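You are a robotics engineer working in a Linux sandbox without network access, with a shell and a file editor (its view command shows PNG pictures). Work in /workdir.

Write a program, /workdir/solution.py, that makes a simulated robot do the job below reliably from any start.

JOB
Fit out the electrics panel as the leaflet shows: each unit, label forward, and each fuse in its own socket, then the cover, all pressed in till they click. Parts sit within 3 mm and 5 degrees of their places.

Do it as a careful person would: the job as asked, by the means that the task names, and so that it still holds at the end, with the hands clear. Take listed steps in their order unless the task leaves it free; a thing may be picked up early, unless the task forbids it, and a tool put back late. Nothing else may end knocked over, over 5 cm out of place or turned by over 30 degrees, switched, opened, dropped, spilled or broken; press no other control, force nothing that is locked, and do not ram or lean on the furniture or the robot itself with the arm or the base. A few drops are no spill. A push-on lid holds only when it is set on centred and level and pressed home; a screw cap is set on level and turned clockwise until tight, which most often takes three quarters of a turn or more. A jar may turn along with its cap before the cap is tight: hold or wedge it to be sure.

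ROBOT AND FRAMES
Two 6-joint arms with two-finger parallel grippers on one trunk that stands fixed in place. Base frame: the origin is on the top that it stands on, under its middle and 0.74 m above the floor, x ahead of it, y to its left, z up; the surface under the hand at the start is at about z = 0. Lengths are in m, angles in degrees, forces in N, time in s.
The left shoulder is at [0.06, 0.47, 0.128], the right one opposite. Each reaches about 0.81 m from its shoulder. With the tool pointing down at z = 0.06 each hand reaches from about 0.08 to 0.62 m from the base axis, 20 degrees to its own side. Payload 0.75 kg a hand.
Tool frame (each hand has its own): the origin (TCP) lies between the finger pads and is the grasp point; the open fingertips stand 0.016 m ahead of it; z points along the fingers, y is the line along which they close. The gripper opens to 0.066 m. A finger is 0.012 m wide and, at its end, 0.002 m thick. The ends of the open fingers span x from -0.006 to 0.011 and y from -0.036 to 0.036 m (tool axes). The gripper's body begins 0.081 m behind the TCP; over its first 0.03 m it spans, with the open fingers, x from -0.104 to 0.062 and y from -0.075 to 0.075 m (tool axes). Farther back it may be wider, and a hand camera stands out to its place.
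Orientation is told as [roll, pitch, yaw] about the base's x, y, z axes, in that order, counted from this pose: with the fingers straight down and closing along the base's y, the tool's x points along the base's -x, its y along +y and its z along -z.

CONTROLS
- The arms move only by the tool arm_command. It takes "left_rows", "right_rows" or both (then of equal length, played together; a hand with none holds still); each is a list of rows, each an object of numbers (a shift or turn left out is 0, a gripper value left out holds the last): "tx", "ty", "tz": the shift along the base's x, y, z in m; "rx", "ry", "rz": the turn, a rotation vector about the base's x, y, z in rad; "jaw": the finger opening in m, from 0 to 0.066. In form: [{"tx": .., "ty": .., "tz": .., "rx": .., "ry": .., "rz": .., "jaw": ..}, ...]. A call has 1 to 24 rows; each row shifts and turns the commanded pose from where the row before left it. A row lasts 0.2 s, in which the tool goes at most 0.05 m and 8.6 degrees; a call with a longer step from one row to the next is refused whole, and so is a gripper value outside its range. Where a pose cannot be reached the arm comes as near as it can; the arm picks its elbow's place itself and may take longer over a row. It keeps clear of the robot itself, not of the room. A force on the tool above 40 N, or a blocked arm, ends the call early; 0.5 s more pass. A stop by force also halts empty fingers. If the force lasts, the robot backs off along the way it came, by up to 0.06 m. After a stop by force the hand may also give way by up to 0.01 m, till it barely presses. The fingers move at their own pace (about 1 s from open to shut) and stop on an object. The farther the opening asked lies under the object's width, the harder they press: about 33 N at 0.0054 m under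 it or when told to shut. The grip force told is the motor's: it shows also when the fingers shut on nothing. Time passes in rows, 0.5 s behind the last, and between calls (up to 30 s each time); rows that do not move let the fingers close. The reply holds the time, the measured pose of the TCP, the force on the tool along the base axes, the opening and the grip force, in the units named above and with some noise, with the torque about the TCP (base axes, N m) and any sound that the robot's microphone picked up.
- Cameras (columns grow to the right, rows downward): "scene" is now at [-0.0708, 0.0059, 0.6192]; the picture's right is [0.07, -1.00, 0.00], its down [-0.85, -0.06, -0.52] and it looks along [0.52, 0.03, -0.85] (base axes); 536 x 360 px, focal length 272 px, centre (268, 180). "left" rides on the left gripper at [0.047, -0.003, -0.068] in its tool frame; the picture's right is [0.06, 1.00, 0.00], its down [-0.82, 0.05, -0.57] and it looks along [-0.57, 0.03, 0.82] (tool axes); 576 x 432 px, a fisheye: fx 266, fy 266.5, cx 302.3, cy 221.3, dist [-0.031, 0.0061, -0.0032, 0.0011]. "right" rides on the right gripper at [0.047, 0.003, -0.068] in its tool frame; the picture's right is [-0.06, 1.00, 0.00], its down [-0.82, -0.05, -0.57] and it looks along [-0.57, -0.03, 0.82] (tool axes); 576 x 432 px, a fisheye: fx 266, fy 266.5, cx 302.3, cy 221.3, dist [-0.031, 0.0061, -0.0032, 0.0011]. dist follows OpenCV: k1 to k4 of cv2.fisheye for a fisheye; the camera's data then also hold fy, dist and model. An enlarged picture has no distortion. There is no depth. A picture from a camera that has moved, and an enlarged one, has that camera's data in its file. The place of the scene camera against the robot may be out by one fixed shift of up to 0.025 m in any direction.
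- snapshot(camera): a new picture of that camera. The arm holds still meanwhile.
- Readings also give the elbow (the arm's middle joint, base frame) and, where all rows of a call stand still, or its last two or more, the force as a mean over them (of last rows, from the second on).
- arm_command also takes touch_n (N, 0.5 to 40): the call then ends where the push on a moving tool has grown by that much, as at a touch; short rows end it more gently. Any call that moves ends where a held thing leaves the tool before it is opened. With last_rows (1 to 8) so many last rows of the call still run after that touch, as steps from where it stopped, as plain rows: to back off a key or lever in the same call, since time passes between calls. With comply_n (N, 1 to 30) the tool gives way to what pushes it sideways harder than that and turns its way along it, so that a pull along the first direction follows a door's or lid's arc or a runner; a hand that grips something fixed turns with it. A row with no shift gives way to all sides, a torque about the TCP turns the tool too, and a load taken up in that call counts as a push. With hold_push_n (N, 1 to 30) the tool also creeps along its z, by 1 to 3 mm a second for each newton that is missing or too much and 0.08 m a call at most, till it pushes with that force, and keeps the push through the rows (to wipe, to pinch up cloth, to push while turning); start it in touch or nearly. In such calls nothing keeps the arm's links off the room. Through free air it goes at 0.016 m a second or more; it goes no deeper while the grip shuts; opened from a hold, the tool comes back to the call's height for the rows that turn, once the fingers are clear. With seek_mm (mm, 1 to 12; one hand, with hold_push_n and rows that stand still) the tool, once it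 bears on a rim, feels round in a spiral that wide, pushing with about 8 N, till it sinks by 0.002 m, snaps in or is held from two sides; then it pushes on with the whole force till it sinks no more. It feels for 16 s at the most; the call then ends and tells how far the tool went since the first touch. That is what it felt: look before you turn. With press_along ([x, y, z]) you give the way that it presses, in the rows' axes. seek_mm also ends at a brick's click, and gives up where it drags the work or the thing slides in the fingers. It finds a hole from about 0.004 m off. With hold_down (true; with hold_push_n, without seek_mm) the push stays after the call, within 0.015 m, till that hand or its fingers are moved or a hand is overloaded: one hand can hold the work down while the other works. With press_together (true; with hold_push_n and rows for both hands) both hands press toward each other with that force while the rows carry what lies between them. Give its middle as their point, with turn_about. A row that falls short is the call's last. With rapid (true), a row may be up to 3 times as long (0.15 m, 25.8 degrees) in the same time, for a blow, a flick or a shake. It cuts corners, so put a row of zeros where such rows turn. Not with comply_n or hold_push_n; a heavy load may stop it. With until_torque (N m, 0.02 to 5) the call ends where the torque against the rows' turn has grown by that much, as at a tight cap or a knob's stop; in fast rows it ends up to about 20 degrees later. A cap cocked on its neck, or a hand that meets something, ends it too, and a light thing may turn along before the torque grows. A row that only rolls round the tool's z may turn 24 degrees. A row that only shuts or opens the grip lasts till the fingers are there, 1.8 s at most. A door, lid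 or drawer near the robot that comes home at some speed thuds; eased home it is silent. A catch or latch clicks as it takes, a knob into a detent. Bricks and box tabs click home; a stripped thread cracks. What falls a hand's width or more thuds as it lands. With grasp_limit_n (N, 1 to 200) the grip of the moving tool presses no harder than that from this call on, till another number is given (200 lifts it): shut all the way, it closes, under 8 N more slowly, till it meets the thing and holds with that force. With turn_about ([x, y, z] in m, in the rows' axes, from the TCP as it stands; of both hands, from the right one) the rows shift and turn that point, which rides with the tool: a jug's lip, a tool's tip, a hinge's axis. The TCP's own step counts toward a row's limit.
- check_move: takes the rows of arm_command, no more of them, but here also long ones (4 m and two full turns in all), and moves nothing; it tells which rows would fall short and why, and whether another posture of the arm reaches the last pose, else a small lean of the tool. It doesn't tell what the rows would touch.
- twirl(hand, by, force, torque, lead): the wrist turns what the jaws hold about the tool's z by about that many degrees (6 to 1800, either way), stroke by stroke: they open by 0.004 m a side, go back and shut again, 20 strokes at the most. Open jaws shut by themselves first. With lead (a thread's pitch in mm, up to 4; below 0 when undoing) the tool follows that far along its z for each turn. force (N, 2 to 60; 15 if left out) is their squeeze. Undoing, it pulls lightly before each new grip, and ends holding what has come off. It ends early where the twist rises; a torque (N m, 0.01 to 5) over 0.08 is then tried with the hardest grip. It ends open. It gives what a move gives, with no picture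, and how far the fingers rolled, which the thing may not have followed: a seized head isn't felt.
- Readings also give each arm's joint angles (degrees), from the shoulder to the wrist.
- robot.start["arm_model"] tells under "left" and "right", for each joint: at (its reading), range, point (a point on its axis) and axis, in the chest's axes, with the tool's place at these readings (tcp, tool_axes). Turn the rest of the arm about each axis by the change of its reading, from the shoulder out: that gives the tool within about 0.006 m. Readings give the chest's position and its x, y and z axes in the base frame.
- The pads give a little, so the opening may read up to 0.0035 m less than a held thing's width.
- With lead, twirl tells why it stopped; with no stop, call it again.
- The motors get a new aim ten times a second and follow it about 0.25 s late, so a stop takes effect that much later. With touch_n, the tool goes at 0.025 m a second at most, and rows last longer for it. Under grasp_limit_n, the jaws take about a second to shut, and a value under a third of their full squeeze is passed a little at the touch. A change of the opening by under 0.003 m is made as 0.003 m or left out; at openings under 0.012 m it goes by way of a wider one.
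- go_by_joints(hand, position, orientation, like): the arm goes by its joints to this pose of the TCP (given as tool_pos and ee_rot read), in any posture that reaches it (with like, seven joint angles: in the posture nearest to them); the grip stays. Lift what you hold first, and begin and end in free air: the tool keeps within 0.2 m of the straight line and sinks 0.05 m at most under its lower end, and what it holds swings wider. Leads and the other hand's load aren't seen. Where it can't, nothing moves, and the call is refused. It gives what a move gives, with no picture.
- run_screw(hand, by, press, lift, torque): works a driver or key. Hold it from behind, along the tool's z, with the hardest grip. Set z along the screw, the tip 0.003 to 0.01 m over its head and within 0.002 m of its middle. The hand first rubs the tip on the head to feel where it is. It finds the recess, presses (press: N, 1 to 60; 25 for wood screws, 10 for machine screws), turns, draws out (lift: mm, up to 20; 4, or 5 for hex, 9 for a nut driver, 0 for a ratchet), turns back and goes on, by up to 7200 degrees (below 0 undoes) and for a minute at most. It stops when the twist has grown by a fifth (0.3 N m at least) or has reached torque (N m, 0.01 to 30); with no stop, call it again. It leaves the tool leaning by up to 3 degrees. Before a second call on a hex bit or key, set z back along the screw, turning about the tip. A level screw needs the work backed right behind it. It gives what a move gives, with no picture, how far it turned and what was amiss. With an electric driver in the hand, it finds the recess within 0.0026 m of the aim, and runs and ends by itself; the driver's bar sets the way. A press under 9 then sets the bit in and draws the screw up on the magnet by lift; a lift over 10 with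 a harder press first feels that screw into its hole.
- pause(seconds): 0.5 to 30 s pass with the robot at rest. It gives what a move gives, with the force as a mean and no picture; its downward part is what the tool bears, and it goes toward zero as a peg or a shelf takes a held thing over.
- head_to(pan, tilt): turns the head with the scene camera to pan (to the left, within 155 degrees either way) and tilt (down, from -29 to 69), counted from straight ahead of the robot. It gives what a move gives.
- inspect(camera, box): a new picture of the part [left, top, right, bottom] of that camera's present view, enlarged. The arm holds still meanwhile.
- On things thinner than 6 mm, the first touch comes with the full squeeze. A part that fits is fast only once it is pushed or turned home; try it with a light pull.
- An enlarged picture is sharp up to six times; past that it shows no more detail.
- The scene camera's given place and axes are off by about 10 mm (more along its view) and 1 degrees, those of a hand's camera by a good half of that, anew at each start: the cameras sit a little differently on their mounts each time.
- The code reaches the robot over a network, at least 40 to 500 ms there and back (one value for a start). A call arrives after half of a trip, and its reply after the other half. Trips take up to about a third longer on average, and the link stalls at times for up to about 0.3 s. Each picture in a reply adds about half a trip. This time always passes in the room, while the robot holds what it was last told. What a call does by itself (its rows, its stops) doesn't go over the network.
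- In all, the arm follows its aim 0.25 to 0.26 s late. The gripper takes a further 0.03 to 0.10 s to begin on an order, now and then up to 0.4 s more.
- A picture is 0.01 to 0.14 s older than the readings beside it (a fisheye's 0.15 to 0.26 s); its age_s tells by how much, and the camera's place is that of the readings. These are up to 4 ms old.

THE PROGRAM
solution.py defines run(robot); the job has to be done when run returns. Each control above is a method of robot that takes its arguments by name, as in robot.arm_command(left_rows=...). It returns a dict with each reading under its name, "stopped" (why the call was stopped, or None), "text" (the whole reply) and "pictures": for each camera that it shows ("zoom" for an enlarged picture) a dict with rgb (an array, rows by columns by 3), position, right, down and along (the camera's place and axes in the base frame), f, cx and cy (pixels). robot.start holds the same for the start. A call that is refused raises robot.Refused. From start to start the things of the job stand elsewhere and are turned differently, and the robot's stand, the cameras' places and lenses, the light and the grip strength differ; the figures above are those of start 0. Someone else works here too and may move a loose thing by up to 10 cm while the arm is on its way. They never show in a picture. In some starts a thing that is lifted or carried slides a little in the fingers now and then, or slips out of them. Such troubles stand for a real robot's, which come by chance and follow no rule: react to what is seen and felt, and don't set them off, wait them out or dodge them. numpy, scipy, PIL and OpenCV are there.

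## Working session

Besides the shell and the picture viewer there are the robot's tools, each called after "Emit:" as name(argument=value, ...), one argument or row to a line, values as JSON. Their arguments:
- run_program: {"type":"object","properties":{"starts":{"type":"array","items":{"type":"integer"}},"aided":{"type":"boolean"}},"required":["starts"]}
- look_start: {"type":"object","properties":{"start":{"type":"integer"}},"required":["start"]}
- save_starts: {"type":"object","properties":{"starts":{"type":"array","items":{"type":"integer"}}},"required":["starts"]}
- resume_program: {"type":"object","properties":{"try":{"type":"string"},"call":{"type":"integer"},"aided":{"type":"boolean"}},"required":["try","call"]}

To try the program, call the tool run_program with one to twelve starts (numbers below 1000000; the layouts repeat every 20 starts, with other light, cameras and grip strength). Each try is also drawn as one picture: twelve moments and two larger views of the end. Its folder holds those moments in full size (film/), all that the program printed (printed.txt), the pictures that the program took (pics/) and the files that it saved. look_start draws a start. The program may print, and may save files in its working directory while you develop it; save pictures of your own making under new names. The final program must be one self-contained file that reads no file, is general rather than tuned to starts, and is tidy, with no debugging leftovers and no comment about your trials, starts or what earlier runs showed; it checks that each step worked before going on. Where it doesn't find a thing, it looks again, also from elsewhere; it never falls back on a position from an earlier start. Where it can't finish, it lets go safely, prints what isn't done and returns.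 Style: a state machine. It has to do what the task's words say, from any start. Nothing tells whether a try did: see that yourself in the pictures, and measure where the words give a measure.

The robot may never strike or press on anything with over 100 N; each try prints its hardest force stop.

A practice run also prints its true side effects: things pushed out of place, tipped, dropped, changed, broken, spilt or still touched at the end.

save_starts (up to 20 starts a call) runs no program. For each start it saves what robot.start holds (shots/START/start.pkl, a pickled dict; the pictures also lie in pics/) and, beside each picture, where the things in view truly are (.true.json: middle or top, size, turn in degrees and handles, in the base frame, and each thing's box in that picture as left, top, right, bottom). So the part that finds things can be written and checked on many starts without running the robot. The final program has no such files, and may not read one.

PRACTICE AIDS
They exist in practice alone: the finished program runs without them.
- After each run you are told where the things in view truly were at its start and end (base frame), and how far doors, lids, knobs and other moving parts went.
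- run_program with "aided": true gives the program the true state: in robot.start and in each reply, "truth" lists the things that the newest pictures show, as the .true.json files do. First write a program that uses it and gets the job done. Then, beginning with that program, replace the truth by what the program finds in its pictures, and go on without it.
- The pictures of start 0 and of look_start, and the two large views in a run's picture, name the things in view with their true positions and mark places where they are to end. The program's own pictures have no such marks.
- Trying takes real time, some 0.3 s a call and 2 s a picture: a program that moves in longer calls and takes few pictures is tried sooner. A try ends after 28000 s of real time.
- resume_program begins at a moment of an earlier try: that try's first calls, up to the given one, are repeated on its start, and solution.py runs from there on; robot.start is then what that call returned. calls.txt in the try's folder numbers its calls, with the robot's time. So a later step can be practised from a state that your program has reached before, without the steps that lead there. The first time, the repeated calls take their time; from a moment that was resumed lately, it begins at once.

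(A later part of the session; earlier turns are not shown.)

```bash
cd /workdir; cat src/i_job.py
```

```text
# ---------------------------------------------------------------- the job

State = enum.Enum("State", "SET_UP CHOOSE FIND SEARCH PICK DRAG INSPECT HAND_OVER INSERT CHECK PRESS PUT_DOWN RECOVER FINISH DONE")
SURE, LIKELY = 1.05, 0.65
ATTEMPTS, ATTEMPTS_IN_HAND = 8, 4
FINGERTIP = np.array([3.5, 0, 16]) * MM


class Job:
    """The state machine. Each state is a method of the same name that returns the next state."""

    def __init__(self, robot):
        self.rig, self.room = Rig(robot), []
        self.todo, self.fitted, self.put_off, self.part = list(PARTS), [], [], None
        self.places, self.refuted = {}, []
        self.overview, self.before = None, None
        self.holds, self.failed = [], []
        self.attempts, self.attempts_in_hand, self.presses = 0, 0, 0
        self.calibrated, self.key_known, self.in_socket, self.home = False, False, False, False

    def run(self, state=State.SET_UP):
        while state is not State.DONE:
            note_state(self, state)
            try:
                state = getattr(self, state.name.lower())()
            except (Trouble, self.rig.robot.Refused) as trouble:
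                print(f"{state.name.lower()}: {trouble}")
                note("TROUBLE", trouble)
                self.attempts += 1
                self.attempts_in_hand += 1
                state = State.RECOVER if self.attempts < 2 * ATTEMPTS else State.DONE
        missing = [part.name for part in PARTS if part not in self.fitted]
        print("Not done: " + ", ".join(missing) if missing else "All parts are in.")

    # ---- what is where

    @property
    def holder(self):
        return next((arm for arm in self.rig.arms if arm.part), None)

    def things(self, without=None):
        """The room and the parts in it."""
        return self.room + [(part.shape, T) for part, T in self.places.items() if part is not without]

    def known(self, view, without):
        """All that may show in a view, but for one part."""
        arms = [arm.bodies()[:1] if arm is view.arm else arm.bodies() for arm in self.rig.arms]
        things = self.room + [(part.shape, T) for part, T in self.places.items() if part is not without and not part.clear]
        return things + arms[0] + arms[1]

    # ---- moving

    def travel(self, arm, q, jaw=None):
        other = self.rig.other(arm)
        for margin in (0.018, 0.008):
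            route = find_route(arm, q, self.things() + other.bodies() + other.cargo(), margin)
            if route:
                return arm.follow(route, 0.7 if arm.part else 1.0, jaw)
        raise Trouble(f"no way for the {arm.side} arm")

    def park(self, *arms):
        for arm in arms:
            if np.abs(arm.q - arm.rest).max() > 5 * DEG:
                self.travel(arm, arm.rest)

    def point_camera(self, arm, target, yaw, lean, distance):
        """Brings a hand's camera to a distance from a target. The figures are those for the left hand."""
        side = -arm.chain.sign
        T = hand_pose((0, 0, 0), yaw * side, np.multiply(lean, (side, 1)))
        T[:3, 3] = np.multiply(target, (1, side, 1)) - apply(T @ arm.told_mount, distance * unit((0, -0.28, 1)))
        self.travel(arm, np.clip(arm.posture(T), JOINT_LOW, JOINT_HIGH), OPEN)

    def show(self, arm, costs):
        """Holds the part up in free air, at the best of the poses that these costs rate. True if there is one."""
        hold = self.holds[0]._replace(grip=inv(arm.held))
        T = pose_in_air(self.part, [hold], self.things() + self.rig.other(arm).bodies(), costs)
        if T is not None:
            self.travel(arm, arm.posture(T @ hold.grip))
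        return T is not None

    def withdraw(self, arm, opening):
        """Lets go and draws the fingers back."""
        arm.set_jaw(min(opening, OPEN))
        arm.part = None
        arm.follow(arm.line(arm.tool() @ shift(z=-STANDOFF), 0.012), 0.6)
        arm.engaged = False

    def lift(self, arm):
        arm.follow(arm.line(shift(z=0.045) @ arm.tool(), 0.012), 0.5)
        arm.engaged = False

    # ---- looking

    def calibrate_arm(self, arm):
        looks = (((0, 0.03, 0.04), 0, (0, 0), 0.22), ((0, 0.02, 0.04), -80, (-15, 0), 0.17), ((-0.01, 0, 0.04), 60, (-20, -10), 0.17),
                 ((0, 0, 0.04), -20, (-25, 20), 0.2), ((-0.02, 0.2, 0.02), -100, (0, 0), 0.22))
        sightings = 0
        for look in looks:
            self.point_camera(arm, *look)
            if look is looks[0]:
                self.rig.measure_mount(arm)
            sightings += self.rig.sight(arm.enlarge(WIDE_BOX), arm.bodies()[:1])
        self.park(arm)
        if sightings < 3:
            raise Trouble(f"the {arm.side} camera doesn't find the panel")

    def zoom_on(self, part, point, guesses, cast, arm=None):
        """The best fit of a part in an enlarged picture of a point, from the scene camera or from an arm's."""
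        view = arm.look_at(point, 2.4 * part.radius) if arm else self.rig.scene_view([point])
        view.cast, known = cast, self.known(view, part)
        fit = search_part(part, view, point, known, guesses)[0]
        if np.linalg.norm(apply(fit.T, part.middle) - point) > 0.4 * part.radius:
            fit = search_part(part, view, apply(fit.T, part.middle), known, [fit.T])[0]
        fit.merit -= 0.25 * self.doubts(part, apply(fit.T, part.middle))
        note("zoom", part.name, fit.merit, apply(fit.T, part.middle) / MM)
        note_truth(part, fit.T)
        note_view("zoom", facing(view, apply(fit.T, part.middle), part.radius / 70), [(part.shape, fit.T)], known, part.clear)
        return fit

    def doubts(self, part, point):
        """How often a part was not at a place where it seemed to be."""
        return sum(other is part and np.linalg.norm(point - wrong) < part.radius for other, wrong in self.refuted)

    def try_spots(self, part, spots, cast, arm=None):
        """Fits of a part at places where it may lie, up to the first that is sure."""
        fits = []
        for point in sorted(spots, key=lambda p: self.doubts(part, p)):
            fits.append(self.zoom_on(part, point, [], cast, arm))
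            if fits[-1].merit > SURE:
                break
        return fits

    def adopt(self, part, fits):
        """Takes the best of some fits as a part's place, if it is likely."""
        best = max(fits, key=lambda fit: fit.merit, default=None)
        if best and best.merit > LIKELY:
            self.places[part] = upright(part, best.T)

    def survey(self, parts):
        """Finds loose parts with the scene camera: first where they were last seen, then wherever one may lie."""
        overview = self.overview = self.rig.scene_view(area(-0.24, 0.22, -0.38, 0.38))
        balance(overview, self.known(overview, None)[2:])
        tiles = []
        for part in parts:
            last, known = self.places.pop(part, None), self.known(overview, part)
            glances = [(search_part(part, overview, apply(T, part.middle), known, [T], count=0)[0], T)
                       for T in [last] * (last is not None) + part.stands]
            note("overview", part.name, [f.merit for f, _ in glances])
            if last is not None and part is not self.part and glances[0][0].merit > 0.75 and alike(part, glances[0][0].T, last, 0.006, 20):
                self.places[part] = last
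                continue
            fits = [self.zoom_on(part, apply(T, part.middle), [T], overview.cast) for _, T in sorted(glances, key=lambda g: -g[0].merit)[:1]]
            if all(fit.merit < SURE - 0.15 for fit in fits):
                tiles = tiles or [self.rig.scene_view(area(x, x + 0.26, y, y + 0.44)) for x in (-0.28, -0.04) for y in (-0.42, -0.02)]
                for tile in tiles:
                    tile.cast = overview.cast
                spots = hints(part, tiles, known)[:8 if part is self.part else 4]
                if part is self.part and self.before:
                    spots[1:1] = changes(part, overview, self.before, self.rig.bodies())[:3]
                    note("changes", spots[1:4])
                fits += self.try_spots(part, spots, overview.cast)
            self.adopt(part, fits)

    def look_for(self, arm, expected, resting, count=12):
        """The pose of the part near an expected one as an arm's camera sees it, or None."""
        part, point = self.part, apply(expected, self.part.middle)
        view = arm.look_at(point, 1.9 * part.radius)
        known = self.known(view, part)
        balance(view, known[2:])
        if resting:
            fit = search_part(part, view, point, known, [expected], True, count, 0.2)[0]
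            T = upright(part, nearest_twin(part, fit.T, expected))
        else:
            fit = fit_offered(part, view, expected, known)
            T = fit.T
        note("look", arm.side, fit.merit, fit.score, tw(inv(expected) @ T))
        note_truth(part, T)
        note_view("look", view, [(part.shape, T)], known, part.clear)
        return T if fit.merit > (0.55 if resting else 0.42) else None

    def look_closely(self, arm, T):
        """Brings a hand to a standoff from a pose and finds the resting part anew from there."""
        self.park(self.rig.other(arm))
        self.travel(arm, arm.posture(T @ shift(z=-STANDOFF - 0.015)), OPEN)
        seen = self.look_for(arm, self.places[self.part], True)
        if seen is None:
            self.refute(f"the {self.part.name} isn't where it seemed to be")
        self.places[self.part] = seen
        return seen

    def refute(self, reason):
        """Gives up the place where the part seemed to lie."""
        self.refuted.append((self.part, apply(self.places.pop(self.part), self.part.middle)))
        raise Trouble(reason)

    def measure_hold(self, arm, thorough=False):
        """Finds anew how the part sits between the fingers."""
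        part = self.part
        if not gripping(arm.opening, self.holds[0].width):
            raise Trouble(f"the {part.name} has left the fingers")
        T = arm.tool() @ arm.held
        view = arm.look_at(apply(T, part.middle), 1.3 * part.radius)
        fit = fit_held(part, view, self.known(view, part), thorough)
        T = nearest_twin(part, fit.T, T)
        if part.round:
            turned, margin = read_lettering(part, T, view)
            if margin > 0.2:
                T, self.key_known = turned, True
        note("hold", arm.side, fit.score, fit.merit, fit.count, arm.opening / MM, tw(inv(arm.tool()) @ T @ inv(arm.held)))
        note_truth(part, T)
        note_view("hold", view, [(part.shape, T), arm.bodies()[0]], (), part.clear)
        arm.held = inv(arm.tool()) @ T

    def read_key(self, arm):
        """Shows a unit's plug to the scene camera to see which way its key and label point."""
        part, eye = self.part, self.rig.scene_pose[:3, 3]
        towards = np.einsum("nji,nj->ni", air()[:, :3, :3], unit(eye - air()[:, :3, 3]))
        costs = np.where(towards[:, 2] < -0.5, 6 * (1 + towards[:, 2]), np.inf)
        hand = Shape(fingers(arm.opening).solids + PALM.solids)
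        for corner in itertools.product((-0.012, 0.012), (-0.012, 0.012), [0.002]):
            costs[np.isfinite(hand.cast(apply(arm.held, corner), towards @ arm.held[:3, :3].T)[0])] += 4
        for _ in range(4):
            if not self.show(arm, costs):
                break
            self.measure_hold(arm)
            T = arm.tool() @ arm.held
            view = self.rig.scene_view([apply(T, part.middle)])
            known = self.known(view, part)
            fit = fit_offered(part, view, T, known)
            seen, margin = find_key(part, fit.T, view, known)
            note("show", fit.merit, margin, tw(inv(T) @ seen))
            note_truth(part, seen)
            note_view("show", facing(view, apply(T, part.middle), part.radius / 100), [(part.shape, seen)], known)
            if fit.merit > 0.42 and margin > 0.14:
                arm.held = inv(arm.tool()) @ nearest_twin(part, T, seen)
                self.key_known = True
                return
            costs[towards @ unit(apply(inv(T), eye)) > np.cos(25 * DEG)] = np.inf
        raise Trouble(f"the key of the {part.name} doesn't show")

    def sight_seat(self, arm):
        """Where the part's seat lies by an arm's own readings, from a picture of the panel."""
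        view = arm.enlarge(WIDE_BOX)
        others = [(part.shape, T) for part, T in self.places.items() if not part.clear] + arm.bodies()[:1] + arm.cargo()
        fit = place_camera([view], others, weights(3, 1), (14, 8, 4, 2))
        if fit.score < 0.55:
            fit = max(fit, locate(view, others), key=lambda f: f.score)
        note("seat", fit.score, fit.count, tw(inv(self.part.seat) @ view.T @ inv(fit.T) @ self.part.seat))
        if fit.score < 0.42:
            raise Trouble("the panel doesn't show")
        return view.T @ inv(fit.T) @ self.part.seat

    # ---- handling

    def plan(self):
        """Chooses the holds for the part, from where it lies or is held. True if there are any."""
        part, arm = self.part, self.holder
        options = []
        if not arm:
            self.places[part] = shift(z=-clearance((part.shape, self.places[part]), FIXTURES, 0)) @ self.places[part]
        for twin in part.twins[:1] if part.keyed else part.twins:
            place = arm.tool() @ arm.held @ twin if arm else self.places[part] @ twin
            present = arm and Hold(arm, inv(arm.held @ twin), self.holds[0].width)
            cost, holds = plan_holds(self.rig, part, place, present, self.things(part), self.failed)
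            options.append((cost + gap(place, part.seat)[1] / 120, holds, twin))
        _, holds, twin = min(options, key=lambda option: option[0])
        if not holds:
            return False
        self.holds = holds
        if arm:
            arm.held = arm.held @ twin
        else:
            self.places[part] = self.places[part] @ twin
        return True

    def fingertip_pose(self, point, way):
        """The arm and the pose that suit best to set the shut fingertips on a point and move them by a way."""
        poses = np.array([hand_pose(point, yaw, lean) @ shift(*-FINGERTIP)
                          for yaw in range(0, 360, 15) for lean in ((0, 0), (15, 0), (-15, 0), (0, 15), (0, -15))])
        options = []
        for arm in self.rig.arms:
            costs = reach_costs(arm, [poses, poses @ shift(z=-STANDOFF), shift(*way) @ poses], 15) + lean_costs(poses, 25, 50)
            costs += np.abs(arm.posture(poses) - arm.q).mean(1)
            options += [(cost + max(crowding(arm, P, [0], self.things(self.part)) for P in (T, shift(*way) @ T)), arm, T)
                        for cost, T in zip(costs, poses) if cost < costs.min() + 3]
        cost, arm, T = min(options, key=lambda option: option[0], default=(np.inf, None, None))
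        return (arm, T) if np.isfinite(cost) else (None, None)

    def grasp(self, hold, T, resting):
        """From the standoff, brings a hand onto the part at T and shuts it. Gives the part's pose in the hand."""
        arm, grip, width = hold
        self.failed.append(hold)
        arm.engaged = True
        arm.follow(arm.line(T @ grip @ shift(z=-0.032)), jaw=max(wide_enough(width), 0.04))
        seen = self.look_for(arm, T, resting, 0)
        if seen is None or not alike(self.part, seen, T, 0.008, 12):
            raise Trouble(f"the {self.part.name} isn't where it was")
        if gap(arm.tool(), seen @ grip)[1] > 1.5:
            arm.follow(arm.line(seen @ grip @ shift(z=-0.026)))
        sweep = [(fingers(opening), seen @ grip) for opening in (width, wide_enough(width))]
        arm.set_jaw(just_free(width) if room_for(sweep, self.things(self.part), 0.003) < 0.003 else wide_enough(width))
        flat = resting and self.part.stands and abs(seen[2, 1]) > 0.9
        if arm.creep(CONTACT, apply(seen @ grip, CONTACT) - 0.002 * EZ * bool(flat)) > 0.004:
            raise Trouble(f"something is in the way of the {arm.side} hand")
        arm.relax()
        arm.set_jaw(0)
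        note("grasp", arm.side, arm.opening / MM, width / MM, tw(inv(seen @ grip) @ arm.tool()))
        if not gripping(arm.opening, width):
            raise Trouble(f"the fingers missed the {self.part.name}")
        self.failed.pop()
        held = inv(arm.tool()) @ seen
        return shift(y=-apply(held, apply(grip, CONTACT))[1]) @ held

    def align(self, arm):
        """Brings the part to just over its socket. Gives its seat by the arm's readings, or None if the part has slid."""
        part, planned = self.part, arm.held
        self.travel(arm, arm.posture(part.seat @ shift(z=part.travel + HOVER) @ inv(arm.held)))
        for height in (0.01, 0.018, 0.01, None):
            self.measure_hold(arm)
            if not alike(part, arm.held, planned, 0.005, 6):
                return None
            seat = self.sight_seat(arm)
            note("align", tw(inv(seat) @ arm.tool() @ arm.held))
            distance, turned = gap(arm.tool() @ arm.held, seat @ shift(z=part.travel))
            if height is None or (distance < 0.023 and turned < 1.3):
                return seat
            arm.follow(arm.line(seat @ shift(z=part.travel + height) @ inv(arm.held)), 0.6)

    # ---- states

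    def set_up(self):
        rig = self.rig
        for arm in rig.arms:
            arm.follow([arm.rest])
        if not any(rig.find_station(tilt) for tilt in (50, 56, 44)):
            raise Trouble("the panel isn't in sight")
        self.room = FIXTURES + [(LEAFLET, find_leaflet(rig.scene))] + [(shape, rig.base) for shape in TRUNK]
        note("leaflet", tw(self.room[-4][1]))
        for arm in rig.arms:
            self.calibrate_arm(arm)
        self.room[-len(TRUNK):] = [(shape, rig.base) for shape in TRUNK]
        self.calibrated = True
        return State.CHOOSE

    def choose(self):
        if self.part and self.part not in self.fitted + self.put_off:
            self.put_off.append(self.part)
            self.todo.insert(max(len(self.todo) - 1, 0), self.part)
        if not self.todo or (self.todo[0].clear and any(part.stands and part not in self.fitted for part in PARTS)):
            return State.FINISH
        self.part, self.attempts, self.failed, self.in_socket = self.todo.pop(0), 0, [], False
        return State.FIND

    def find(self):
        self.park(*self.rig.arms)
        self.survey([self.part] + self.todo)
        return State.PICK if self.part in self.places else State.SEARCH

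    def search(self):
        """Looks over the whole station with the hands' cameras."""
        fits = []
        for arm in self.rig.arms:
            for target, yaw in (((-0.08, 0.1, 0), -60), ((0.09, 0.1, 0), -60), ((0.06, 0.3, 0), -30), ((-0.1, 0.3, 0), -60)):
                if all(fit.merit < SURE for fit in fits):
                    self.point_camera(arm, target, yaw, (0, 0), 0.27)
                    view = arm.enlarge(WIDE_BOX)
                    balance(view, self.known(view, self.part)[2:])
                    fits += self.try_spots(self.part, hints(self.part, [view], self.known(view, self.part))[:3], view.cast, arm)
            self.park(arm)
        self.adopt(self.part, fits)
        if self.part not in self.places:
            self.attempts += ATTEMPTS // 3
            raise Trouble(f"the {self.part.name} isn't in sight")
        return State.PICK

    def pick(self):
        part = self.part
        for _ in range(3):
            if not self.plan():
                return State.DRAG
            arm, grip, _ = self.holds[0]
            expected = self.places[part]
            if alike(part, self.look_closely(arm, expected @ grip), expected, 0.008, 8):
                break
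        arm.held = self.grasp(self.holds[0], self.places[part], True)
        arm.part, self.key_known, self.attempts_in_hand = part, not part.keyed, 0
        self.refuted, self.before = [], self.overview
        del self.places[part]
        self.lift(arm)
        return State.INSPECT

    def drag(self):
        """Slides a part that can't be taken where it lies to a freer spot, with the shut fingertips on its top."""
        part, way = self.part, way_out(self.part, self.places[self.part], self.things(self.part))
        arm, T = self.fingertip_pose(top_of(part, self.places[part]), way)
        if not arm:
            self.refute(f"the {part.name} is out of reach")
        top = top_of(part, self.look_closely(arm, T))
        note("drag", arm.side, top / MM, way / MM)
        arm.set_jaw(0)
        arm.engaged = True
        arm.follow(arm.line(pose(T[:3, :3], top + 0.014 * EZ) @ shift(*-FINGERTIP)), 0.6)
        arm.creep(FINGERTIP, top - 0.001 * EZ)
        arm.wipe(way)
        note("   dragged", (apply(arm.tool(), FINGERTIP) - top) / MM, arm.force)
        self.withdraw(arm, 0)
        self.attempts += 1
        return State.RECOVER

    def inspect(self):
        arm = self.holder
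        self.park(self.rig.other(arm))
        if self.attempts_in_hand:
            self.show(arm, 3 * (1 - air()[:, 2, 2]))
        self.measure_hold(arm, self.attempts_in_hand > 0)
        if not self.key_known:
            self.read_key(arm)
        if not self.plan():
            raise Trouble(f"no way to bring the {self.part.name} to its socket")
        return State.INSERT if len(self.holds) == 1 else State.HAND_OVER

    def hand_over(self):
        part, (giver, grip, width), hold = self.part, *self.holds[:2]
        taker = hold.arm
        self.park(taker)
        meeting = pose_in_air(part, self.holds[:2], self.things())
        if meeting is None:
            raise Trouble("the hands can't meet")
        self.travel(giver, giver.posture(meeting @ grip))
        self.measure_hold(giver)
        if not alike(part, giver.held, inv(grip), 0.003, 5):
            self.attempts += 1
            return State.INSPECT if self.attempts < ATTEMPTS else State.RECOVER
        expected = giver.tool() @ giver.held
        self.travel(taker, taker.posture(expected @ hold.grip @ shift(z=-STANDOFF - 0.015)), OPEN)
        seen = self.look_for(taker, expected, False)
        if seen is None:
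            self.failed.append(hold)
            raise Trouble(f"the {taker.side} camera doesn't find the {part.name}")
        taker.held = self.grasp(hold, seen, False)
        taker.part, taker.engaged, giver.part, giver.engaged = part, False, None, True
        self.holds = self.holds[1:]
        self.withdraw(giver, width + 0.02)
        self.park(giver)
        return State.INSPECT

    def insert(self):
        part, arm, width = self.part, self.holder, self.holds[0].width
        self.park(self.rig.other(arm))
        seat = self.align(arm)
        if seat is None:
            raise Trouble(f"the {part.name} has slid in the fingers")
        self.rig.clicked, self.presses, arm.engaged = False, 0, True
        foot = arm.held[:3, 3]

        def height():
            return apply(arm.tool(), foot)[2] - seat[2, 3]

        if arm.creep(foot, apply(seat, EZ * (part.travel + 0.002))) > 0.007 and part.clear:
            arm.held = arm.held @ part.flip
            raise Trouble(f"the {part.name} is held up by the fuses: its closed side is down")
        if part.stands or arm.creep(foot, apply(seat, EZ * (part.travel - 0.004))) > 0.002:
            arm.seek()
        if not self.rig.clicked and height() < part.travel - 0.001:
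            arm.push(foot)
        note("   in?", self.rig.clicked, tw(inv(seat) @ arm.tool() @ arm.held))
        note_scene(self.rig, part.seat[:3, 3])
        note_truth(part, arm.tool() @ arm.held)
        if not self.rig.clicked and height() > 0.6 * part.travel:
            self.key_known = not part.keyed
            raise Trouble(f"the {part.name} missed its socket")
        self.in_socket, self.home, self.places[part] = True, self.rig.clicked, part.seat
        openings = [width + extra for extra in (0.02, 0.015, 0.011)
                    if clearance((fingers(width + extra), part.seat @ inv(arm.held)), self.things(part), 0.003) >= 0.003]
        self.withdraw(arm, max(openings + [just_free(width)]))
        return State.CHECK

    def check(self):
        part = self.part
        self.park(*self.rig.arms)
        view = self.rig.scene_view(np.add(area(-0.06, 0.06, -0.11, 0.11), 0.04 * EZ))
        view.T = place_camera([view], self.known(view, None)[len(FIXTURES):], weights(3, 0.3), (8, 4, 2)).T
        known, prior = self.known(view, part), (part.seat, weights((0.5, 0.5, 8), 2))
        fit = max((fit_pose([view], part.shape, part.seat @ shift(z=z), known, prior, (6, 3, 2), 3.0, part.clear)
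                   for z in np.arange(0, part.travel + 0.002, 0.003)), key=lambda fit: fit.score)
        note("check", part.name, fit.score, fit.count, tw(inv(part.seat) @ fit.T))
        note_truth(part, fit.T)
        note_view("check", view, [(part.shape, fit.T)], FIXTURES)
        distance, turned = gap(fit.T, part.seat)
        if self.home and fit.score > 0.2 and distance < 0.0025 and turned < 5:
            self.fitted.append(part)
            return State.CHOOSE
        if self.presses < 2 and turned < 10:
            return State.PRESS
        self.in_socket = False
        raise Trouble(f"the {part.name} doesn't sit right")

    def press(self):
        """Pushes a part that stands in its socket home with the shut fingertips."""
        part, top = self.part, EZ * self.part.shape.high[2]
        self.presses += 1
        arm, T = self.fingertip_pose(apply(part.seat, top), part.travel * EZ)
        if not arm:
            raise Trouble(f"no way to press the {part.name}")
        self.travel(arm, arm.posture(shift(z=part.travel + 0.015) @ T), OPEN)
        goal = apply(self.sight_seat(arm), top)
        arm.set_jaw(0)
        self.rig.clicked, arm.engaged = False, True
        arm.creep(FINGERTIP, goal + EZ * 0.004)
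        arm.push(FINGERTIP)
        note("   pressed to", (apply(arm.tool(), FINGERTIP) - goal) / MM)
        self.home = self.rig.clicked or apply(arm.tool(), FINGERTIP)[2] < goal[2] + 0.0025
        self.withdraw(arm, 0)
        return State.CHECK

    def put_down(self):
        """Lays the held part on a free spot of the board."""
        part, arm = self.part, self.holder
        obstacles, grip = self.things() + self.rig.other(arm).bodies(), inv(arm.held)
        sides = [turn(EX, 90 * k) for k in range(4)] + [turn(EY, 90), turn(EY, -90)]
        poses = np.array([shift(x, y, (BOARD_TOP + 1.5) * MM - apply(side, part.shape.corners - part.middle)[:, 2].min())
                          @ turn(EZ, yaw) @ side @ shift(*-part.middle) for side in sides for yaw in range(0, 360, 30)
                          for x in np.arange(-0.09, 0.1, 0.03) for y in np.arange(-0.25, 0.26, 0.025) if abs(y) > 0.14])
        costs = reach_costs(arm, [poses @ grip, poses @ grip @ shift(z=-STANDOFF)], 15) + lean_costs(poses @ grip, 40, 85)
        for T in poses[np.argsort(costs)[:np.isfinite(costs).sum()]]:
            if clearance((part.shape, T), obstacles[2:], 0.015) >= 0.015 and np.isfinite(crowding(arm, T @ grip, [OPEN], obstacles)):
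                self.travel(arm, arm.posture(shift(z=0.04) @ T @ grip))
                arm.engaged = True
                arm.creep(apply(arm.held, part.middle), apply(T, part.middle), 0.002)
                arm.relax()
                self.places[part] = T
                break
        else:
            self.park(self.rig.other(arm))
            self.travel(arm, arm.posture(hand_pose((-0.05, -0.22 * arm.chain.sign, 0.09))))
        self.withdraw(arm, wide_enough(self.holds[0].width))
        return State.RECOVER

    def recover(self):
        """Gets the hands clear, and takes up the work at the step that suits how things stand."""
        if self.holder and (self.holder.engaged and self.rig.clicked and gap(self.holder.cargo()[0][1], self.part.seat)[0] < 0.008):
            self.in_socket, self.home, self.places[self.part] = True, True, self.part.seat
        for arm in sorted(self.rig.arms, key=lambda arm: bool(arm.part)):
            if arm.part and (self.in_socket or not gripping(arm.opening, self.holds[0].width)):
                arm.part = None
            if arm.engaged:
                arm.relax()
                self.lift(arm) if arm.part else self.withdraw(arm, max(arm.opening + 0.01, 0.013))
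        if not self.calibrated:
            return State.SET_UP if self.attempts < 3 else State.DONE
        if self.holder:
            return State.INSPECT if self.attempts < ATTEMPTS and self.attempts_in_hand < ATTEMPTS_IN_HAND else State.PUT_DOWN
        if self.attempts >= ATTEMPTS or self.part in self.fitted:
            return State.CHOOSE
        return State.CHECK if self.in_socket else State.FIND

    def finish(self):
        self.park(*self.rig.arms)
        return State.DONE


def run(robot):
    Job(robot).run()
```

```bash
cd /workdir; cat src/a_head.py src/c_parts.py src/h_holds.py src/g_paths.py
```

```text
"""Fits out the electrics panel: four units, three fuses and the fuse cover.

Cameras and parts are located by fitting solid models to the edges in enlarged pictures. The world
frame is that of the panel: origin on the table under its middle, x away from its labelled front.
"""
import collections
import copy
import enum
import functools
import itertools
import re

import cv2
import numpy as np
from scipy.optimize import least_squares
from scipy.sparse import csr_matrix
from scipy.spatial import ConvexHull
from scipy.spatial.distance import cdist
from scipy.spatial.transform import Rotation

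MM = 0.001
DEG = np.pi / 180
EX, EY, EZ = np.eye(3)


# ---------------------------------------------------------------- rigid motions

def unit(v):
    v = np.asarray(v, float)
    return v / np.maximum(np.linalg.norm(v, axis=-1, keepdims=True), 1e-12)


def rot(vector):
    return cv2.Rodrigues(np.asarray(vector, float).reshape(3, 1))[0]


def rotvec(matrix):
    return Rotation.from_matrix(matrix[:3, :3]).as_rotvec()


def pose(rotation=None, place=(0, 0, 0)):
    T = np.eye(4)
    if rotation is not None:
        T[:3, :3] = rotation
    T[:3, 3] = place
    return T


def shift(x=0.0, y=0.0, z=0.0):
    return pose(None, (x, y, z))


def turn(axis, degrees):
    return pose(rot(np.asarray(axis) * degrees * DEG))


def inv(T):
    return pose(T[:3, :3].T, -T[:3, :3].T @ T[:3, 3])


def apply(T, points):
    return np.asarray(points) @ T[:3, :3].T + T[:3, 3]


def twist(x):
    """The motion of a shift x[:3] and a turn x[3:]."""
    return pose(rot(x[3:]), x[:3])


def untwist(T):
    return np.r_[T[:3, 3], rotvec(T)]


def gap(A, B):
    """Distance (m) and angle (degrees) between two poses."""
    return np.linalg.norm(A[:3, 3] - B[:3, 3]), np.linalg.norm(rotvec(inv(A) @ B)) / DEG


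def angle(a, b):
    return np.arccos(np.clip(unit(a) @ unit(b), -1, 1)) / DEG


def area(x0, x1, y0, y1):
    return [(x, y, z) for x in (x0, x1) for y in (y0, y1) for z in (0, 0.03)]


def on_table(eye, point):
    """Where the line of sight through a point meets the table."""
    return eye + (point - eye) * eye[2] / (eye[2] - point[2])


def weights(shift_mm, turn_deg):
    """Information matrix of a pose known to these tolerances (one number or one for each axis)."""
    sigma = np.r_[np.broadcast_to(shift_mm, 3) * MM, np.broadcast_to(turn_deg, 3) * DEG]
    return np.diag(sigma ** -2.0)


def adjoint(T):
    """Takes a small motion told in frame T to the same motion told in T's parent frame."""
    R, p = T[:3, :3], T[:3, 3]
    A = np.zeros((6, 6))
    A[:3, :3] = A[3:, 3:] = R
    A[:3, 3:] = np.cross(p, R.T).T
    return A



ALLOY, CLEAR, STEEL, COBALT = (140, 140, 145), (140, 142, 144), (170, 170, 170), (65, 105, 190)


def bevelled(half_x, half_y, z0, z1, bevel, colour):
    return Solid([(i * (half_x - a), j * (half_y - b), z) for i in (1, -1) for j in (1, -1)
                  for a, b, c in bevel * (1 - np.eye(3)) for z in (z0 + c, z1 - c)], colour)


def plug(half_x, half_y):
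    """A plug with its key rib in front."""
    corners = [(i * (half_x - d), j * (half_y - d), z) for i in (1, -1) for j in (1, -1) for d, z in ((1, -0.2), (0, 0.8), (0, 12.5))]
    return [Solid(corners, IVORY), box(-half_x - 2.3, -half_x + 1, -1.5, 1.5, 1, 12.5, IVORY)]


def label(depth, half_y, z0, z1):
    return box(-depth - 0.15, -depth + 0.5, -half_y, half_y, z0, z1, PAPER)


class Part:
    """A thing to be fitted. Its frame lies in the middle of its underside, with z up and the label toward -x.

    half_size and heights give the body that the fingers may take (mm); folds is the number of turns about z
    in which that body looks the same.
    """

    def __init__(self, name, colour, solids, seat, half_size, heights, folds=2, keyed=False, travel=12):
        self.name, self.colour, self.shape, self.keyed = name, colour, Shape(solids), keyed
        self.seat, self.travel = shift(*np.array(seat) * MM), travel * MM
        self.half_size, self.heights = np.array(half_size) * MM, np.array(heights) * MM
        self.twins = [turn(EZ, 360 * k / folds) for k in range(folds)]
        self.middle = (self.shape.low + self.shape.high) / 2
        self.radius = np.linalg.norm(self.shape.corners - self.middle, axis=1).max()
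        self.clear, self.round = colour == CLEAR, folds > 4
        self.stands = [] if keyed or self.clear else STANDS
        self.flip = shift(z=self.heights.sum()) @ turn(EY, 180)


def make_parts():
    fins = [slab(0, y, 12, 1.08, 12, 52, ALLOY, 1 if abs(y) > 20 else 0.4) for y in range(-21, 22, 6)]
    can = Solid([(x, y, z) for r, z in ((15, 12), (15, 42), (13, 44)) for x, y in rounded(0, 0, r, r, r, 7)], ORANGE)
    parts = [
        Part("ignition unit", COBALT, [bevelled(12, 28, 12, 56, 1.0, COBALT), label(12, 22, 28, 44)] + plug(7.1, 15.1),
             (30, 62, 41), (12, 28), (12, 56), keyed=True),
        Part("voltage regulator", ALLOY, fins + [slab(0, 0, 8, 21, 12, 52, ALLOY), label(12, 10, 30, 40)] + plug(8.1, 11.1),
             (30, -14, 41), (12, 22), (12, 52), keyed=True),
        Part("starter relay", BLACK, [bevelled(14, 14, 12, 40, 1.0, BLACK), label(14, 11.1, 22, 34.2)] + plug(9.1, 9.1),
             (30, -74, 41), (14, 14), (12, 40), 4, keyed=True),
        Part("flasher relay", ORANGE, [can] + plug(5.6, 8.1), (-26, 68, 41), (15, 15), (12, 44), 12, keyed=True)]
    for name, colour, y in (("red", RED, -10), ("blue", BLUE, -36), ("yellow", YELLOW, -62)):
        body = Solid([(x, y, z) for x, z in rounded(0, 13, 9.5, 6.5, 0.9, 3) for y in (-2.5, 2.5)], colour)
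        solids = [body] + [slab(x, 0, 2.5, 0.4, 0, 7, STEEL, 0.5) for x in (-4.5, 4.5)]
        parts.append(Part(name + " fuse", colour, solids, (-22, y, 45.5), (9.5, 2.5), (6.5, 19.5), travel=6.5))
        # Seen edge on, only the short edges tell where along its length a fuse is.
        edges = parts[-1].shape.edges
        edges[np.abs(edges[:, 1] - edges[:, 4]) > 0.004, 12] = 3
    shell = [slab(0, 0, 16.5, 42.5, 0, 24, CLEAR), slab(0, 0, 14.5, 40.5, 0, 22, CLEAR, 0.7)]
    return parts + [Part("fuse cover", CLEAR, shell, (-22, -36, 45), (16.5, 42.5), (0, 24), travel=7)]


PARTS = make_parts()
# The strokes of the word FLASH on the round unit's top, in mm to the right and upward.
STROKES = (((-8.8, -1.5), (-8.8, 1.75), (-6.5, 1.75)), ((-8.8, 0.1), (-6.6, 0.1)), ((-5.3, 1.9), (-5.3, -1.4), (-3, -1.4)),
           ((-2, -1.5), (-0.55, 1.8), (0.9, -1.5)), ((-1.5, -0.4), (0.4, -0.4)),
           ((4.3, 1.2), (3.2, 1.8), (2.1, 1.1), (3.2, 0.2), (4.4, -0.6), (3.2, -1.4), (2, -0.8)),
           ((5.9, 1.9), (5.9, -1.5)), ((8.7, 1.9), (8.7, -1.5)), ((5.9, 0.2), (8.7, 0.2)))
LETTERING = np.vstack([np.linspace(a, b, 6) for stroke in STROKES for a, b in itertools.pairwise(stroke)])[:, ::-1] * (1, -1)


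# ---------------------------------------------------------------- choosing how to hold a part

CONTACT = np.array([3.5, 0, 12]) * MM
STANDOFF, HOVER = 0.055, 0.03
Hold = collections.namedtuple("Hold", "arm grip width")


def wide_enough(width):
    """The opening with which the fingers go round a part."""
    return min(width + 0.014, OPEN)


def just_free(width):
    """The opening with which the fingers pass a part where there is little room."""
    return np.clip(width + 0.007, 0.013, OPEN)


def gripping(opening, width):
    """Whether an opening is that of fingers shut on a part of this width."""
    return max(width - 0.005, 0.0008) < opening < width + 0.003


@functools.cache
def grips_of(part):
    """All grips on a part: the tool's poses in its frame, the widths between the fingers and how poor each is."""
    half = np.r_[part.half_size, np.ptp(part.heights) / 2]
    centre, folds = EZ * part.heights.mean(), len(part.twins)
    slack = np.where(half > 0.003, half - np.minimum(0.0065, 0.75 * half), 0) * (1, not part.round, 1)
    steps = [np.linspace(-s, s, 2 * int(np.ceil(s / 0.011)) + 1) for s in slack]
    axes = [k for k in range(3 if part.clear else 2 if folds == 2 else 1) if half[k] < 0.03]
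    grips = []
    for twin, k, sign, a in itertools.product(part.twins[:folds // 2], axes, (1, -1), np.arange(24) * 15 * DEG):
        i, j = (k + 1) % 3, (k + 2) % 3
        across, u, v = np.eye(3)[[k, i, j]]
        along = np.cos(a) * u + np.sin(a) * v
        R = np.c_[np.cross(sign * across, along), sign * across, along]
        for du, dv in itertools.product(steps[i], steps[j]):
            G = twin @ pose(R, centre + du * u + dv * v - R @ CONTACT)
            depth = CONTACT[2] - apply(inv(G), part.shape.corners)[:, 2].min()
            ahead = (du * u + dv * v) @ along
            poor = (du ** 2 + dv ** 2) / 0.02 ** 2 + max(ahead, 0) / 0.02 + 1.5 * (k == 2 or min(half[i], half[j]) < 0.003)
            if depth < 0.06:
                grips.append((G, 2 * half[k], poor))
    if part.keyed:
        # As a last resort, a unit that lies can be taken between its top and the end of its plug.
        for sign, a in itertools.product((1, -1), np.arange(24) * 15 * DEG):
            along = np.array([np.cos(a), np.sin(a), 0])
            R = np.c_[np.cross(sign * EZ, along), sign * EZ, along]
            grips.append((pose(R, EZ * part.heights[1] / 2 - R @ CONTACT), part.heights[1], 5.0))
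    if part.stands:
        # A fuse that lies flat is taken by its ends, with the fingertips just clear of the ground.
        for sign, face, a, z in itertools.product((1, -1), (EY, -EY), np.arange(-3, 4) * 15 * DEG, (0.0085, 0.013, 0.016)):
            along, depth = np.cos(a) * face + np.sin(a) * EZ, 0.004 * np.cos(a) + 0.005 * abs(np.sin(a)) - 0.0005
            R = np.c_[np.cross(sign * EX, along), sign * EX, along]
            grips.append((pose(R, z * EZ - depth * face - R @ CONTACT), 2 * half[0], 1.5 + abs(a)))
    return [np.array(column) for column in zip(*grips)]


def hand_balls(grips, widths):
    """Balls that stand in for the hand at each of these grips: their centres and radii."""
    finger = [(2, side * 0.7 * r, z, r, side) for side in (1, -1) for z, r in ((13, 5), (4, 7), (-9, 11), (-28, 17), (-56, 25))]
    palm = [(0, 45, -97, 35, 0), (0, -45, -97, 35, 0), (0, 0, -125, 48, 0), (43, 0, -76, 30, 0), (-86, 0, -117, 40, 0)]
    balls = np.array(finger + palm)
    centres = balls[:, :3] * MM + (widths[:, None] / 2 + 0.003)[..., None] * balls[:, 4:] * EY
    return centres @ grips[:, :3, :3].transpose(0, 2, 1) + grips[:, None, :3, 3], balls[:, 3] * MM


def handover_costs(grips, widths, sides, givers, takers):
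    """For each giver and taker among the holds, how awkward it is to have both hands on the part."""
    (a, radii), (b, _) = (hand_balls(grips[some], widths[some]) for some in (givers, takers))
    room = np.full((len(givers), len(takers)), np.inf)
    for i, j in itertools.product(range(len(radii)), repeat=2):
        room = np.minimum(room, cdist(a[:, i], b[:, j]) - radii[i] - radii[j])
    apart = np.arccos(np.clip(grips[givers, :3, 2] @ grips[takers, :3, 2].T, -1, 1)) / DEG
    costs = 2 + (np.maximum(0.007 - room, 0) / 0.005) ** 2 + ((apart - 100) / 50) ** 2
    return np.where((room > -0.002) & (sides[givers, None] != sides[takers]), costs, np.inf)


def finger_cost(giver, taker):
    """The cost of how near a taker's fingers come to a giver's while they close on the part."""
    room = min(clearance((fingers(opening), taker.grip), [(fingers(giver.width), giver.grip)], 0.0045)
               for opening in (taker.width, wide_enough(taker.width)))
    return ((0.0045 - room) / 0.0015) ** 2 if room > 0.0005 else np.inf


def reach_costs(arm, poses, comfort):
    """How near an arm comes to the ends of its range on the way through these tool poses."""
    least = np.min([leeway(arm.posture(T)) for T in poses], 0)
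    return np.where(least > 1, (1.5 * np.maximum(1 - least / comfort, 0)) ** 2, np.inf)


def lean_costs(T, usual, most):
    lean = np.arccos(np.clip(-T[:, 2, 2], -1, 1)) / DEG
    return np.where(lean < most, (lean / usual) ** 2, np.inf)


def crowding(arm, T, openings, obstacles):
    """The cost of how near a hand comes to the obstacles at a pose and on its way there."""
    way = [T, T @ shift(z=-0.025)]
    room = room_for([(fingers(opening), P) for opening in openings for P in way], obstacles, 0.006)
    if room > 0.001:
        room = room_for([body for P in way for body in arm.bodies(arm.posture(P))[1:]], obstacles, room + 0.008) - 0.008
    return ((0.006 - room) / 0.0035) ** 2 if room > 0.001 else np.inf


def top_of(part, T):
    """The point on a resting part that lies straight over the middle of its body."""
    above = apply(T, EZ * part.heights.mean()) + EZ
    return above - EZ * trace([(part.shape, T)], above, -EZ[None])[0]


def way_out(part, T, obstacles):
    """The level shift that takes a resting part, with the least hindrance, to where there is most room round it."""
    ways = spin(2, np.arange(24) * 15 * DEG)[:, :3, 0]
    foot = np.r_[apply(T, part.middle)[:2], apply(T, part.shape.corners)[:, 2].min() + 0.004]
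    around = np.vstack([foot + ways * (part.radius + margin) for margin in (0.005, 0.02, 0.04)])

    def hindrance(way):
        blocked = -min(clearance((part.shape, shift(*way * k + 0.002 * EZ) @ T), obstacles, 0) for k in (0.3, 0.6, 1))
        crowded = np.min([shape.distance(apply(inv(P), around + way)) for shape, P in obstacles], 0) < 0
        return blocked / 0.005 + crowded.mean() + abs(foot[0] + way[0] + 0.05)

    return min(0.035 * ways, key=hindrance)


@functools.cache
def air():
    """Poses of all turns at some places in the free air in front of the panel."""
    places = itertools.product((-0.15, -0.11), (-0.07, 0, 0.07), (0.13, 0.18, 0.24))
    return np.array([pose(R, place) for place in places for R in Rotation.random(1500, 0).as_matrix()])


def pose_in_air(part, holds, obstacles, costs=0.0):
    """A pose of a part in free air that suits all these holds at once, or None."""
    poses = air() @ shift(*-part.middle)
    costs = costs + poses[:, 2, 3] / 0.15
    for arm, grip, _ in holds:
        T = poses @ grip
        costs = costs + reach_costs(arm, [T, T @ shift(z=-STANDOFF)][:len(holds)], 25) + np.abs(arm.posture(T) - arm.q).mean(1)
        costs[T[:, 2, 3] - 0.13 * T[:, 2, 2] < 0.1] = np.inf
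    for k in np.argsort(costs)[:min(50, np.isfinite(costs).sum())]:
        arms = [arm.bodies(arm.posture(poses[k] @ grip), wide_enough(width)) for arm, grip, width in holds]
        if all(room_for(bodies, obstacles, 0.025) >= 0.025 for bodies in arms) and (
                len(arms) == 1 or all(room_for(a[1:], b, 0.008) >= 0.008 for a, b in (arms, arms[::-1]))):
            return poses[k]
    return None


def plan_holds(rig, part, place, present, obstacles, failed):
    """The best series of holds that takes a part to its seat, from a place or from a present hold, with its cost."""
    grips, widths, poor = (np.concatenate([column, column]) for column in grips_of(part))
    sides = np.repeat([0, 1], len(grips) // 2)
    for arm, grip, _ in failed:
        same = (sides == rig.arms.index(arm)) & ((grips[:, :3, :3] * grip[:3, :3]).sum((1, 2)) > 2.7)
        poor = poor + 1.5 * same
    if present:
        grips, widths, poor = np.r_[grips, [present.grip]], np.r_[widths, present.width], np.r_[poor, 0]
        sides = np.r_[sides, rig.arms.index(present.arm)]
    first, last = np.full((2, len(grips)), np.inf)
    for side, arm in enumerate(rig.arms):
        mine = sides == side
        T = part.seat @ grips[mine]
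        last[mine] = lean_costs(T, 25, 50) + reach_costs(arm, [T, shift(z=part.travel + HOVER) @ T], 15)
        if not present:
            T = place @ grips[mine]
            first[mine] = lean_costs(T, 40, 65) + reach_costs(arm, [T, T @ shift(z=-STANDOFF), shift(z=0.04) @ T], 10)
    if present:
        first[-1] = 0
    starts, ends = (np.argsort(cost + poor)[:min(600, np.isfinite(cost).sum())] for cost in (first, last))
    middles = np.argsort(poor, kind="stable")[:600]
    if not len(starts) or not len(ends):
        return np.inf, []
    one, to_middle, from_middle = (handover_costs(grips, widths, sides, *pair)
                                   for pair in ((starts, ends), (starts, middles), (middles, ends)))
    tried = set()

    def hold(n):
        return Hold(rig.arms[sides[n]], grips[n], widths[n])

    def similar(nodes, n):
        return (sides[nodes] == sides[n]) & ((grips[nodes, :3, :3] * grips[n, :3, :3]).sum((1, 2)) > 2.99)

    def fresh(*check):
        return check not in tried and not tried.add(check)

    for _ in range(1500):
        begin, end = (first + poor)[starts], (last + poor)[ends]
        direct, single = first + last + poor, begin[:, None] + one + end
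        i, j = np.unravel_index(single.argmin(), single.shape)
        options = [(direct.min(), [direct.argmin()], []), (single[i, j], [starts[i], ends[j]], [(one, starts, ends)])]
        if min(direct.min(), single[i, j]) > 8:
            into, out = begin[:, None] + to_middle, from_middle + end
            double = into.min(0) + poor[middles] + out.min(1)
            m = double.argmin()
            options.append((double[m], [starts[into[:, m].argmin()], middles[m], ends[out[m].argmin()]],
                            [(to_middle, starts, middles), (from_middle, middles, ends)]))
        cost, nodes, links = min(options, key=lambda option: option[0])
        a, z = nodes[0], nodes[-1]
        if not np.isfinite(cost):
            break
        if not present and fresh("pick", a):
            first[a] += min(crowding(hold(a).arm, place @ grips[a], (widths[a], opening(widths[a])), obstacles) + extra
                            for opening, extra in ((wide_enough, 0), (just_free, 1.5))) - 0.3
        elif fresh("fit", z):
            last[z] += min(crowding(hold(z).arm, shift(z=short * part.travel) @ part.seat @ grips[z], [just_free(widths[z])], obstacles)
                           + 4 * short for short in (0, 0.45)) - 0.3
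        else:
            for (costs, givers, takers), m, n in zip(links, nodes, nodes[1:]):
                if fresh("touch", m, n):
                    costs[np.ix_(givers == m, takers == n)] += finger_cost(hold(m), hold(n)) - 0.2
                    break
                if fresh("meet", m, n) and pose_in_air(part, [hold(m), hold(n)], obstacles) is None:
                    costs[np.ix_(similar(givers, m), similar(takers, n))] = np.inf
                    break
            else:
                note("plan", part.name, cost, len(tried), first[a], last[z], poor[nodes], [(hold(n).arm.side, grips[n][:3, 2], grips[n][:3, 1], apply(grips[n], CONTACT) / MM) for n in nodes])
                return cost, [hold(n) for n in nodes]
    return np.inf, []


# ---------------------------------------------------------------- moving through the room

def room_for(bodies, obstacles, enough):
    """The gap between some bodies and the obstacles, but no more than enough."""
    for body in bodies:
        enough = clearance(body, obstacles, enough)
        if enough < 0:
            break
    return enough


def find_route(arm, goal, obstacles, margin):
    """Postures that lead an arm to a goal with a margin to the obstacles, or None."""
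    def room_at(q, enough):
        return room_for(arm.bodies(q) + arm.cargo(q), obstacles, enough)

    ends = [(arm.tool(q), room_at(q, margin)) for q in (arm.q, goal)]
    nodes = [arm.q, goal]

    @functools.cache
    def passable(i, j):
        probe = arm.tool(np.linspace(nodes[i], nodes[j], 7))
        count = int(6 * np.max([np.array(gap(a, b)) / (0.018, 7) for a, b in zip(probe, probe[1:])])) + 1
        for k in sorted(range(1, count + 1), key=lambda k: k * 0.618 % 1):
            q = nodes[i] + (nodes[j] - nodes[i]) * k / count
            needed = min([margin] + [room - 0.001 + 0.1 * gap(arm.tool(q), T)[0] for T, room in ends])
            if room_at(q, max(needed, 0)) < needed:
                return False
        return True

    def length(way):
        return sum(np.linalg.norm((nodes[a] - nodes[b]) * (3, 3, 2, 1, 1, 0.5)) for a, b in zip(way, way[1:]))

    if passable(0, 1):
        return [goal]
    random = np.random.default_rng(0)
    home = apply(arm.rig.base, (0.2, -0.25 * arm.chain.sign, 0.24))
    spots = [shift(z=dz) @ T for T, _ in ends for dz in (0.04, 0.1)]
    spots += [shift(*0.06 * unit(home - T[:3, 3])) @ T @ shift(z=-dz) for T, _ in ends for dz in (0, 0.05)]
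    spots += [pose(arm.tool(arm.q + (goal - arm.q) * part)[:3, :3], home + random.normal(0, 0.06, 3))
              for part in np.linspace(0, 1, 11)]
    for T in spots:
        q = np.clip(arm.posture(T), JOINT_LOW, JOINT_HIGH)
        if room_at(q, margin) >= margin:
            nodes.append(q)
    ways = [(0, *via, 1) for count in (1, 2, 3) for via in itertools.permutations(range(2, len(nodes)), count)]
    for way in sorted(ways, key=lambda way: length(way) + 0.3 * len(way)):
        if all(passable(a, b) for a, b in zip(way, way[1:])):
            return [nodes[k] for k in way[1:] for _ in range(2)][:-1]
    return None
```

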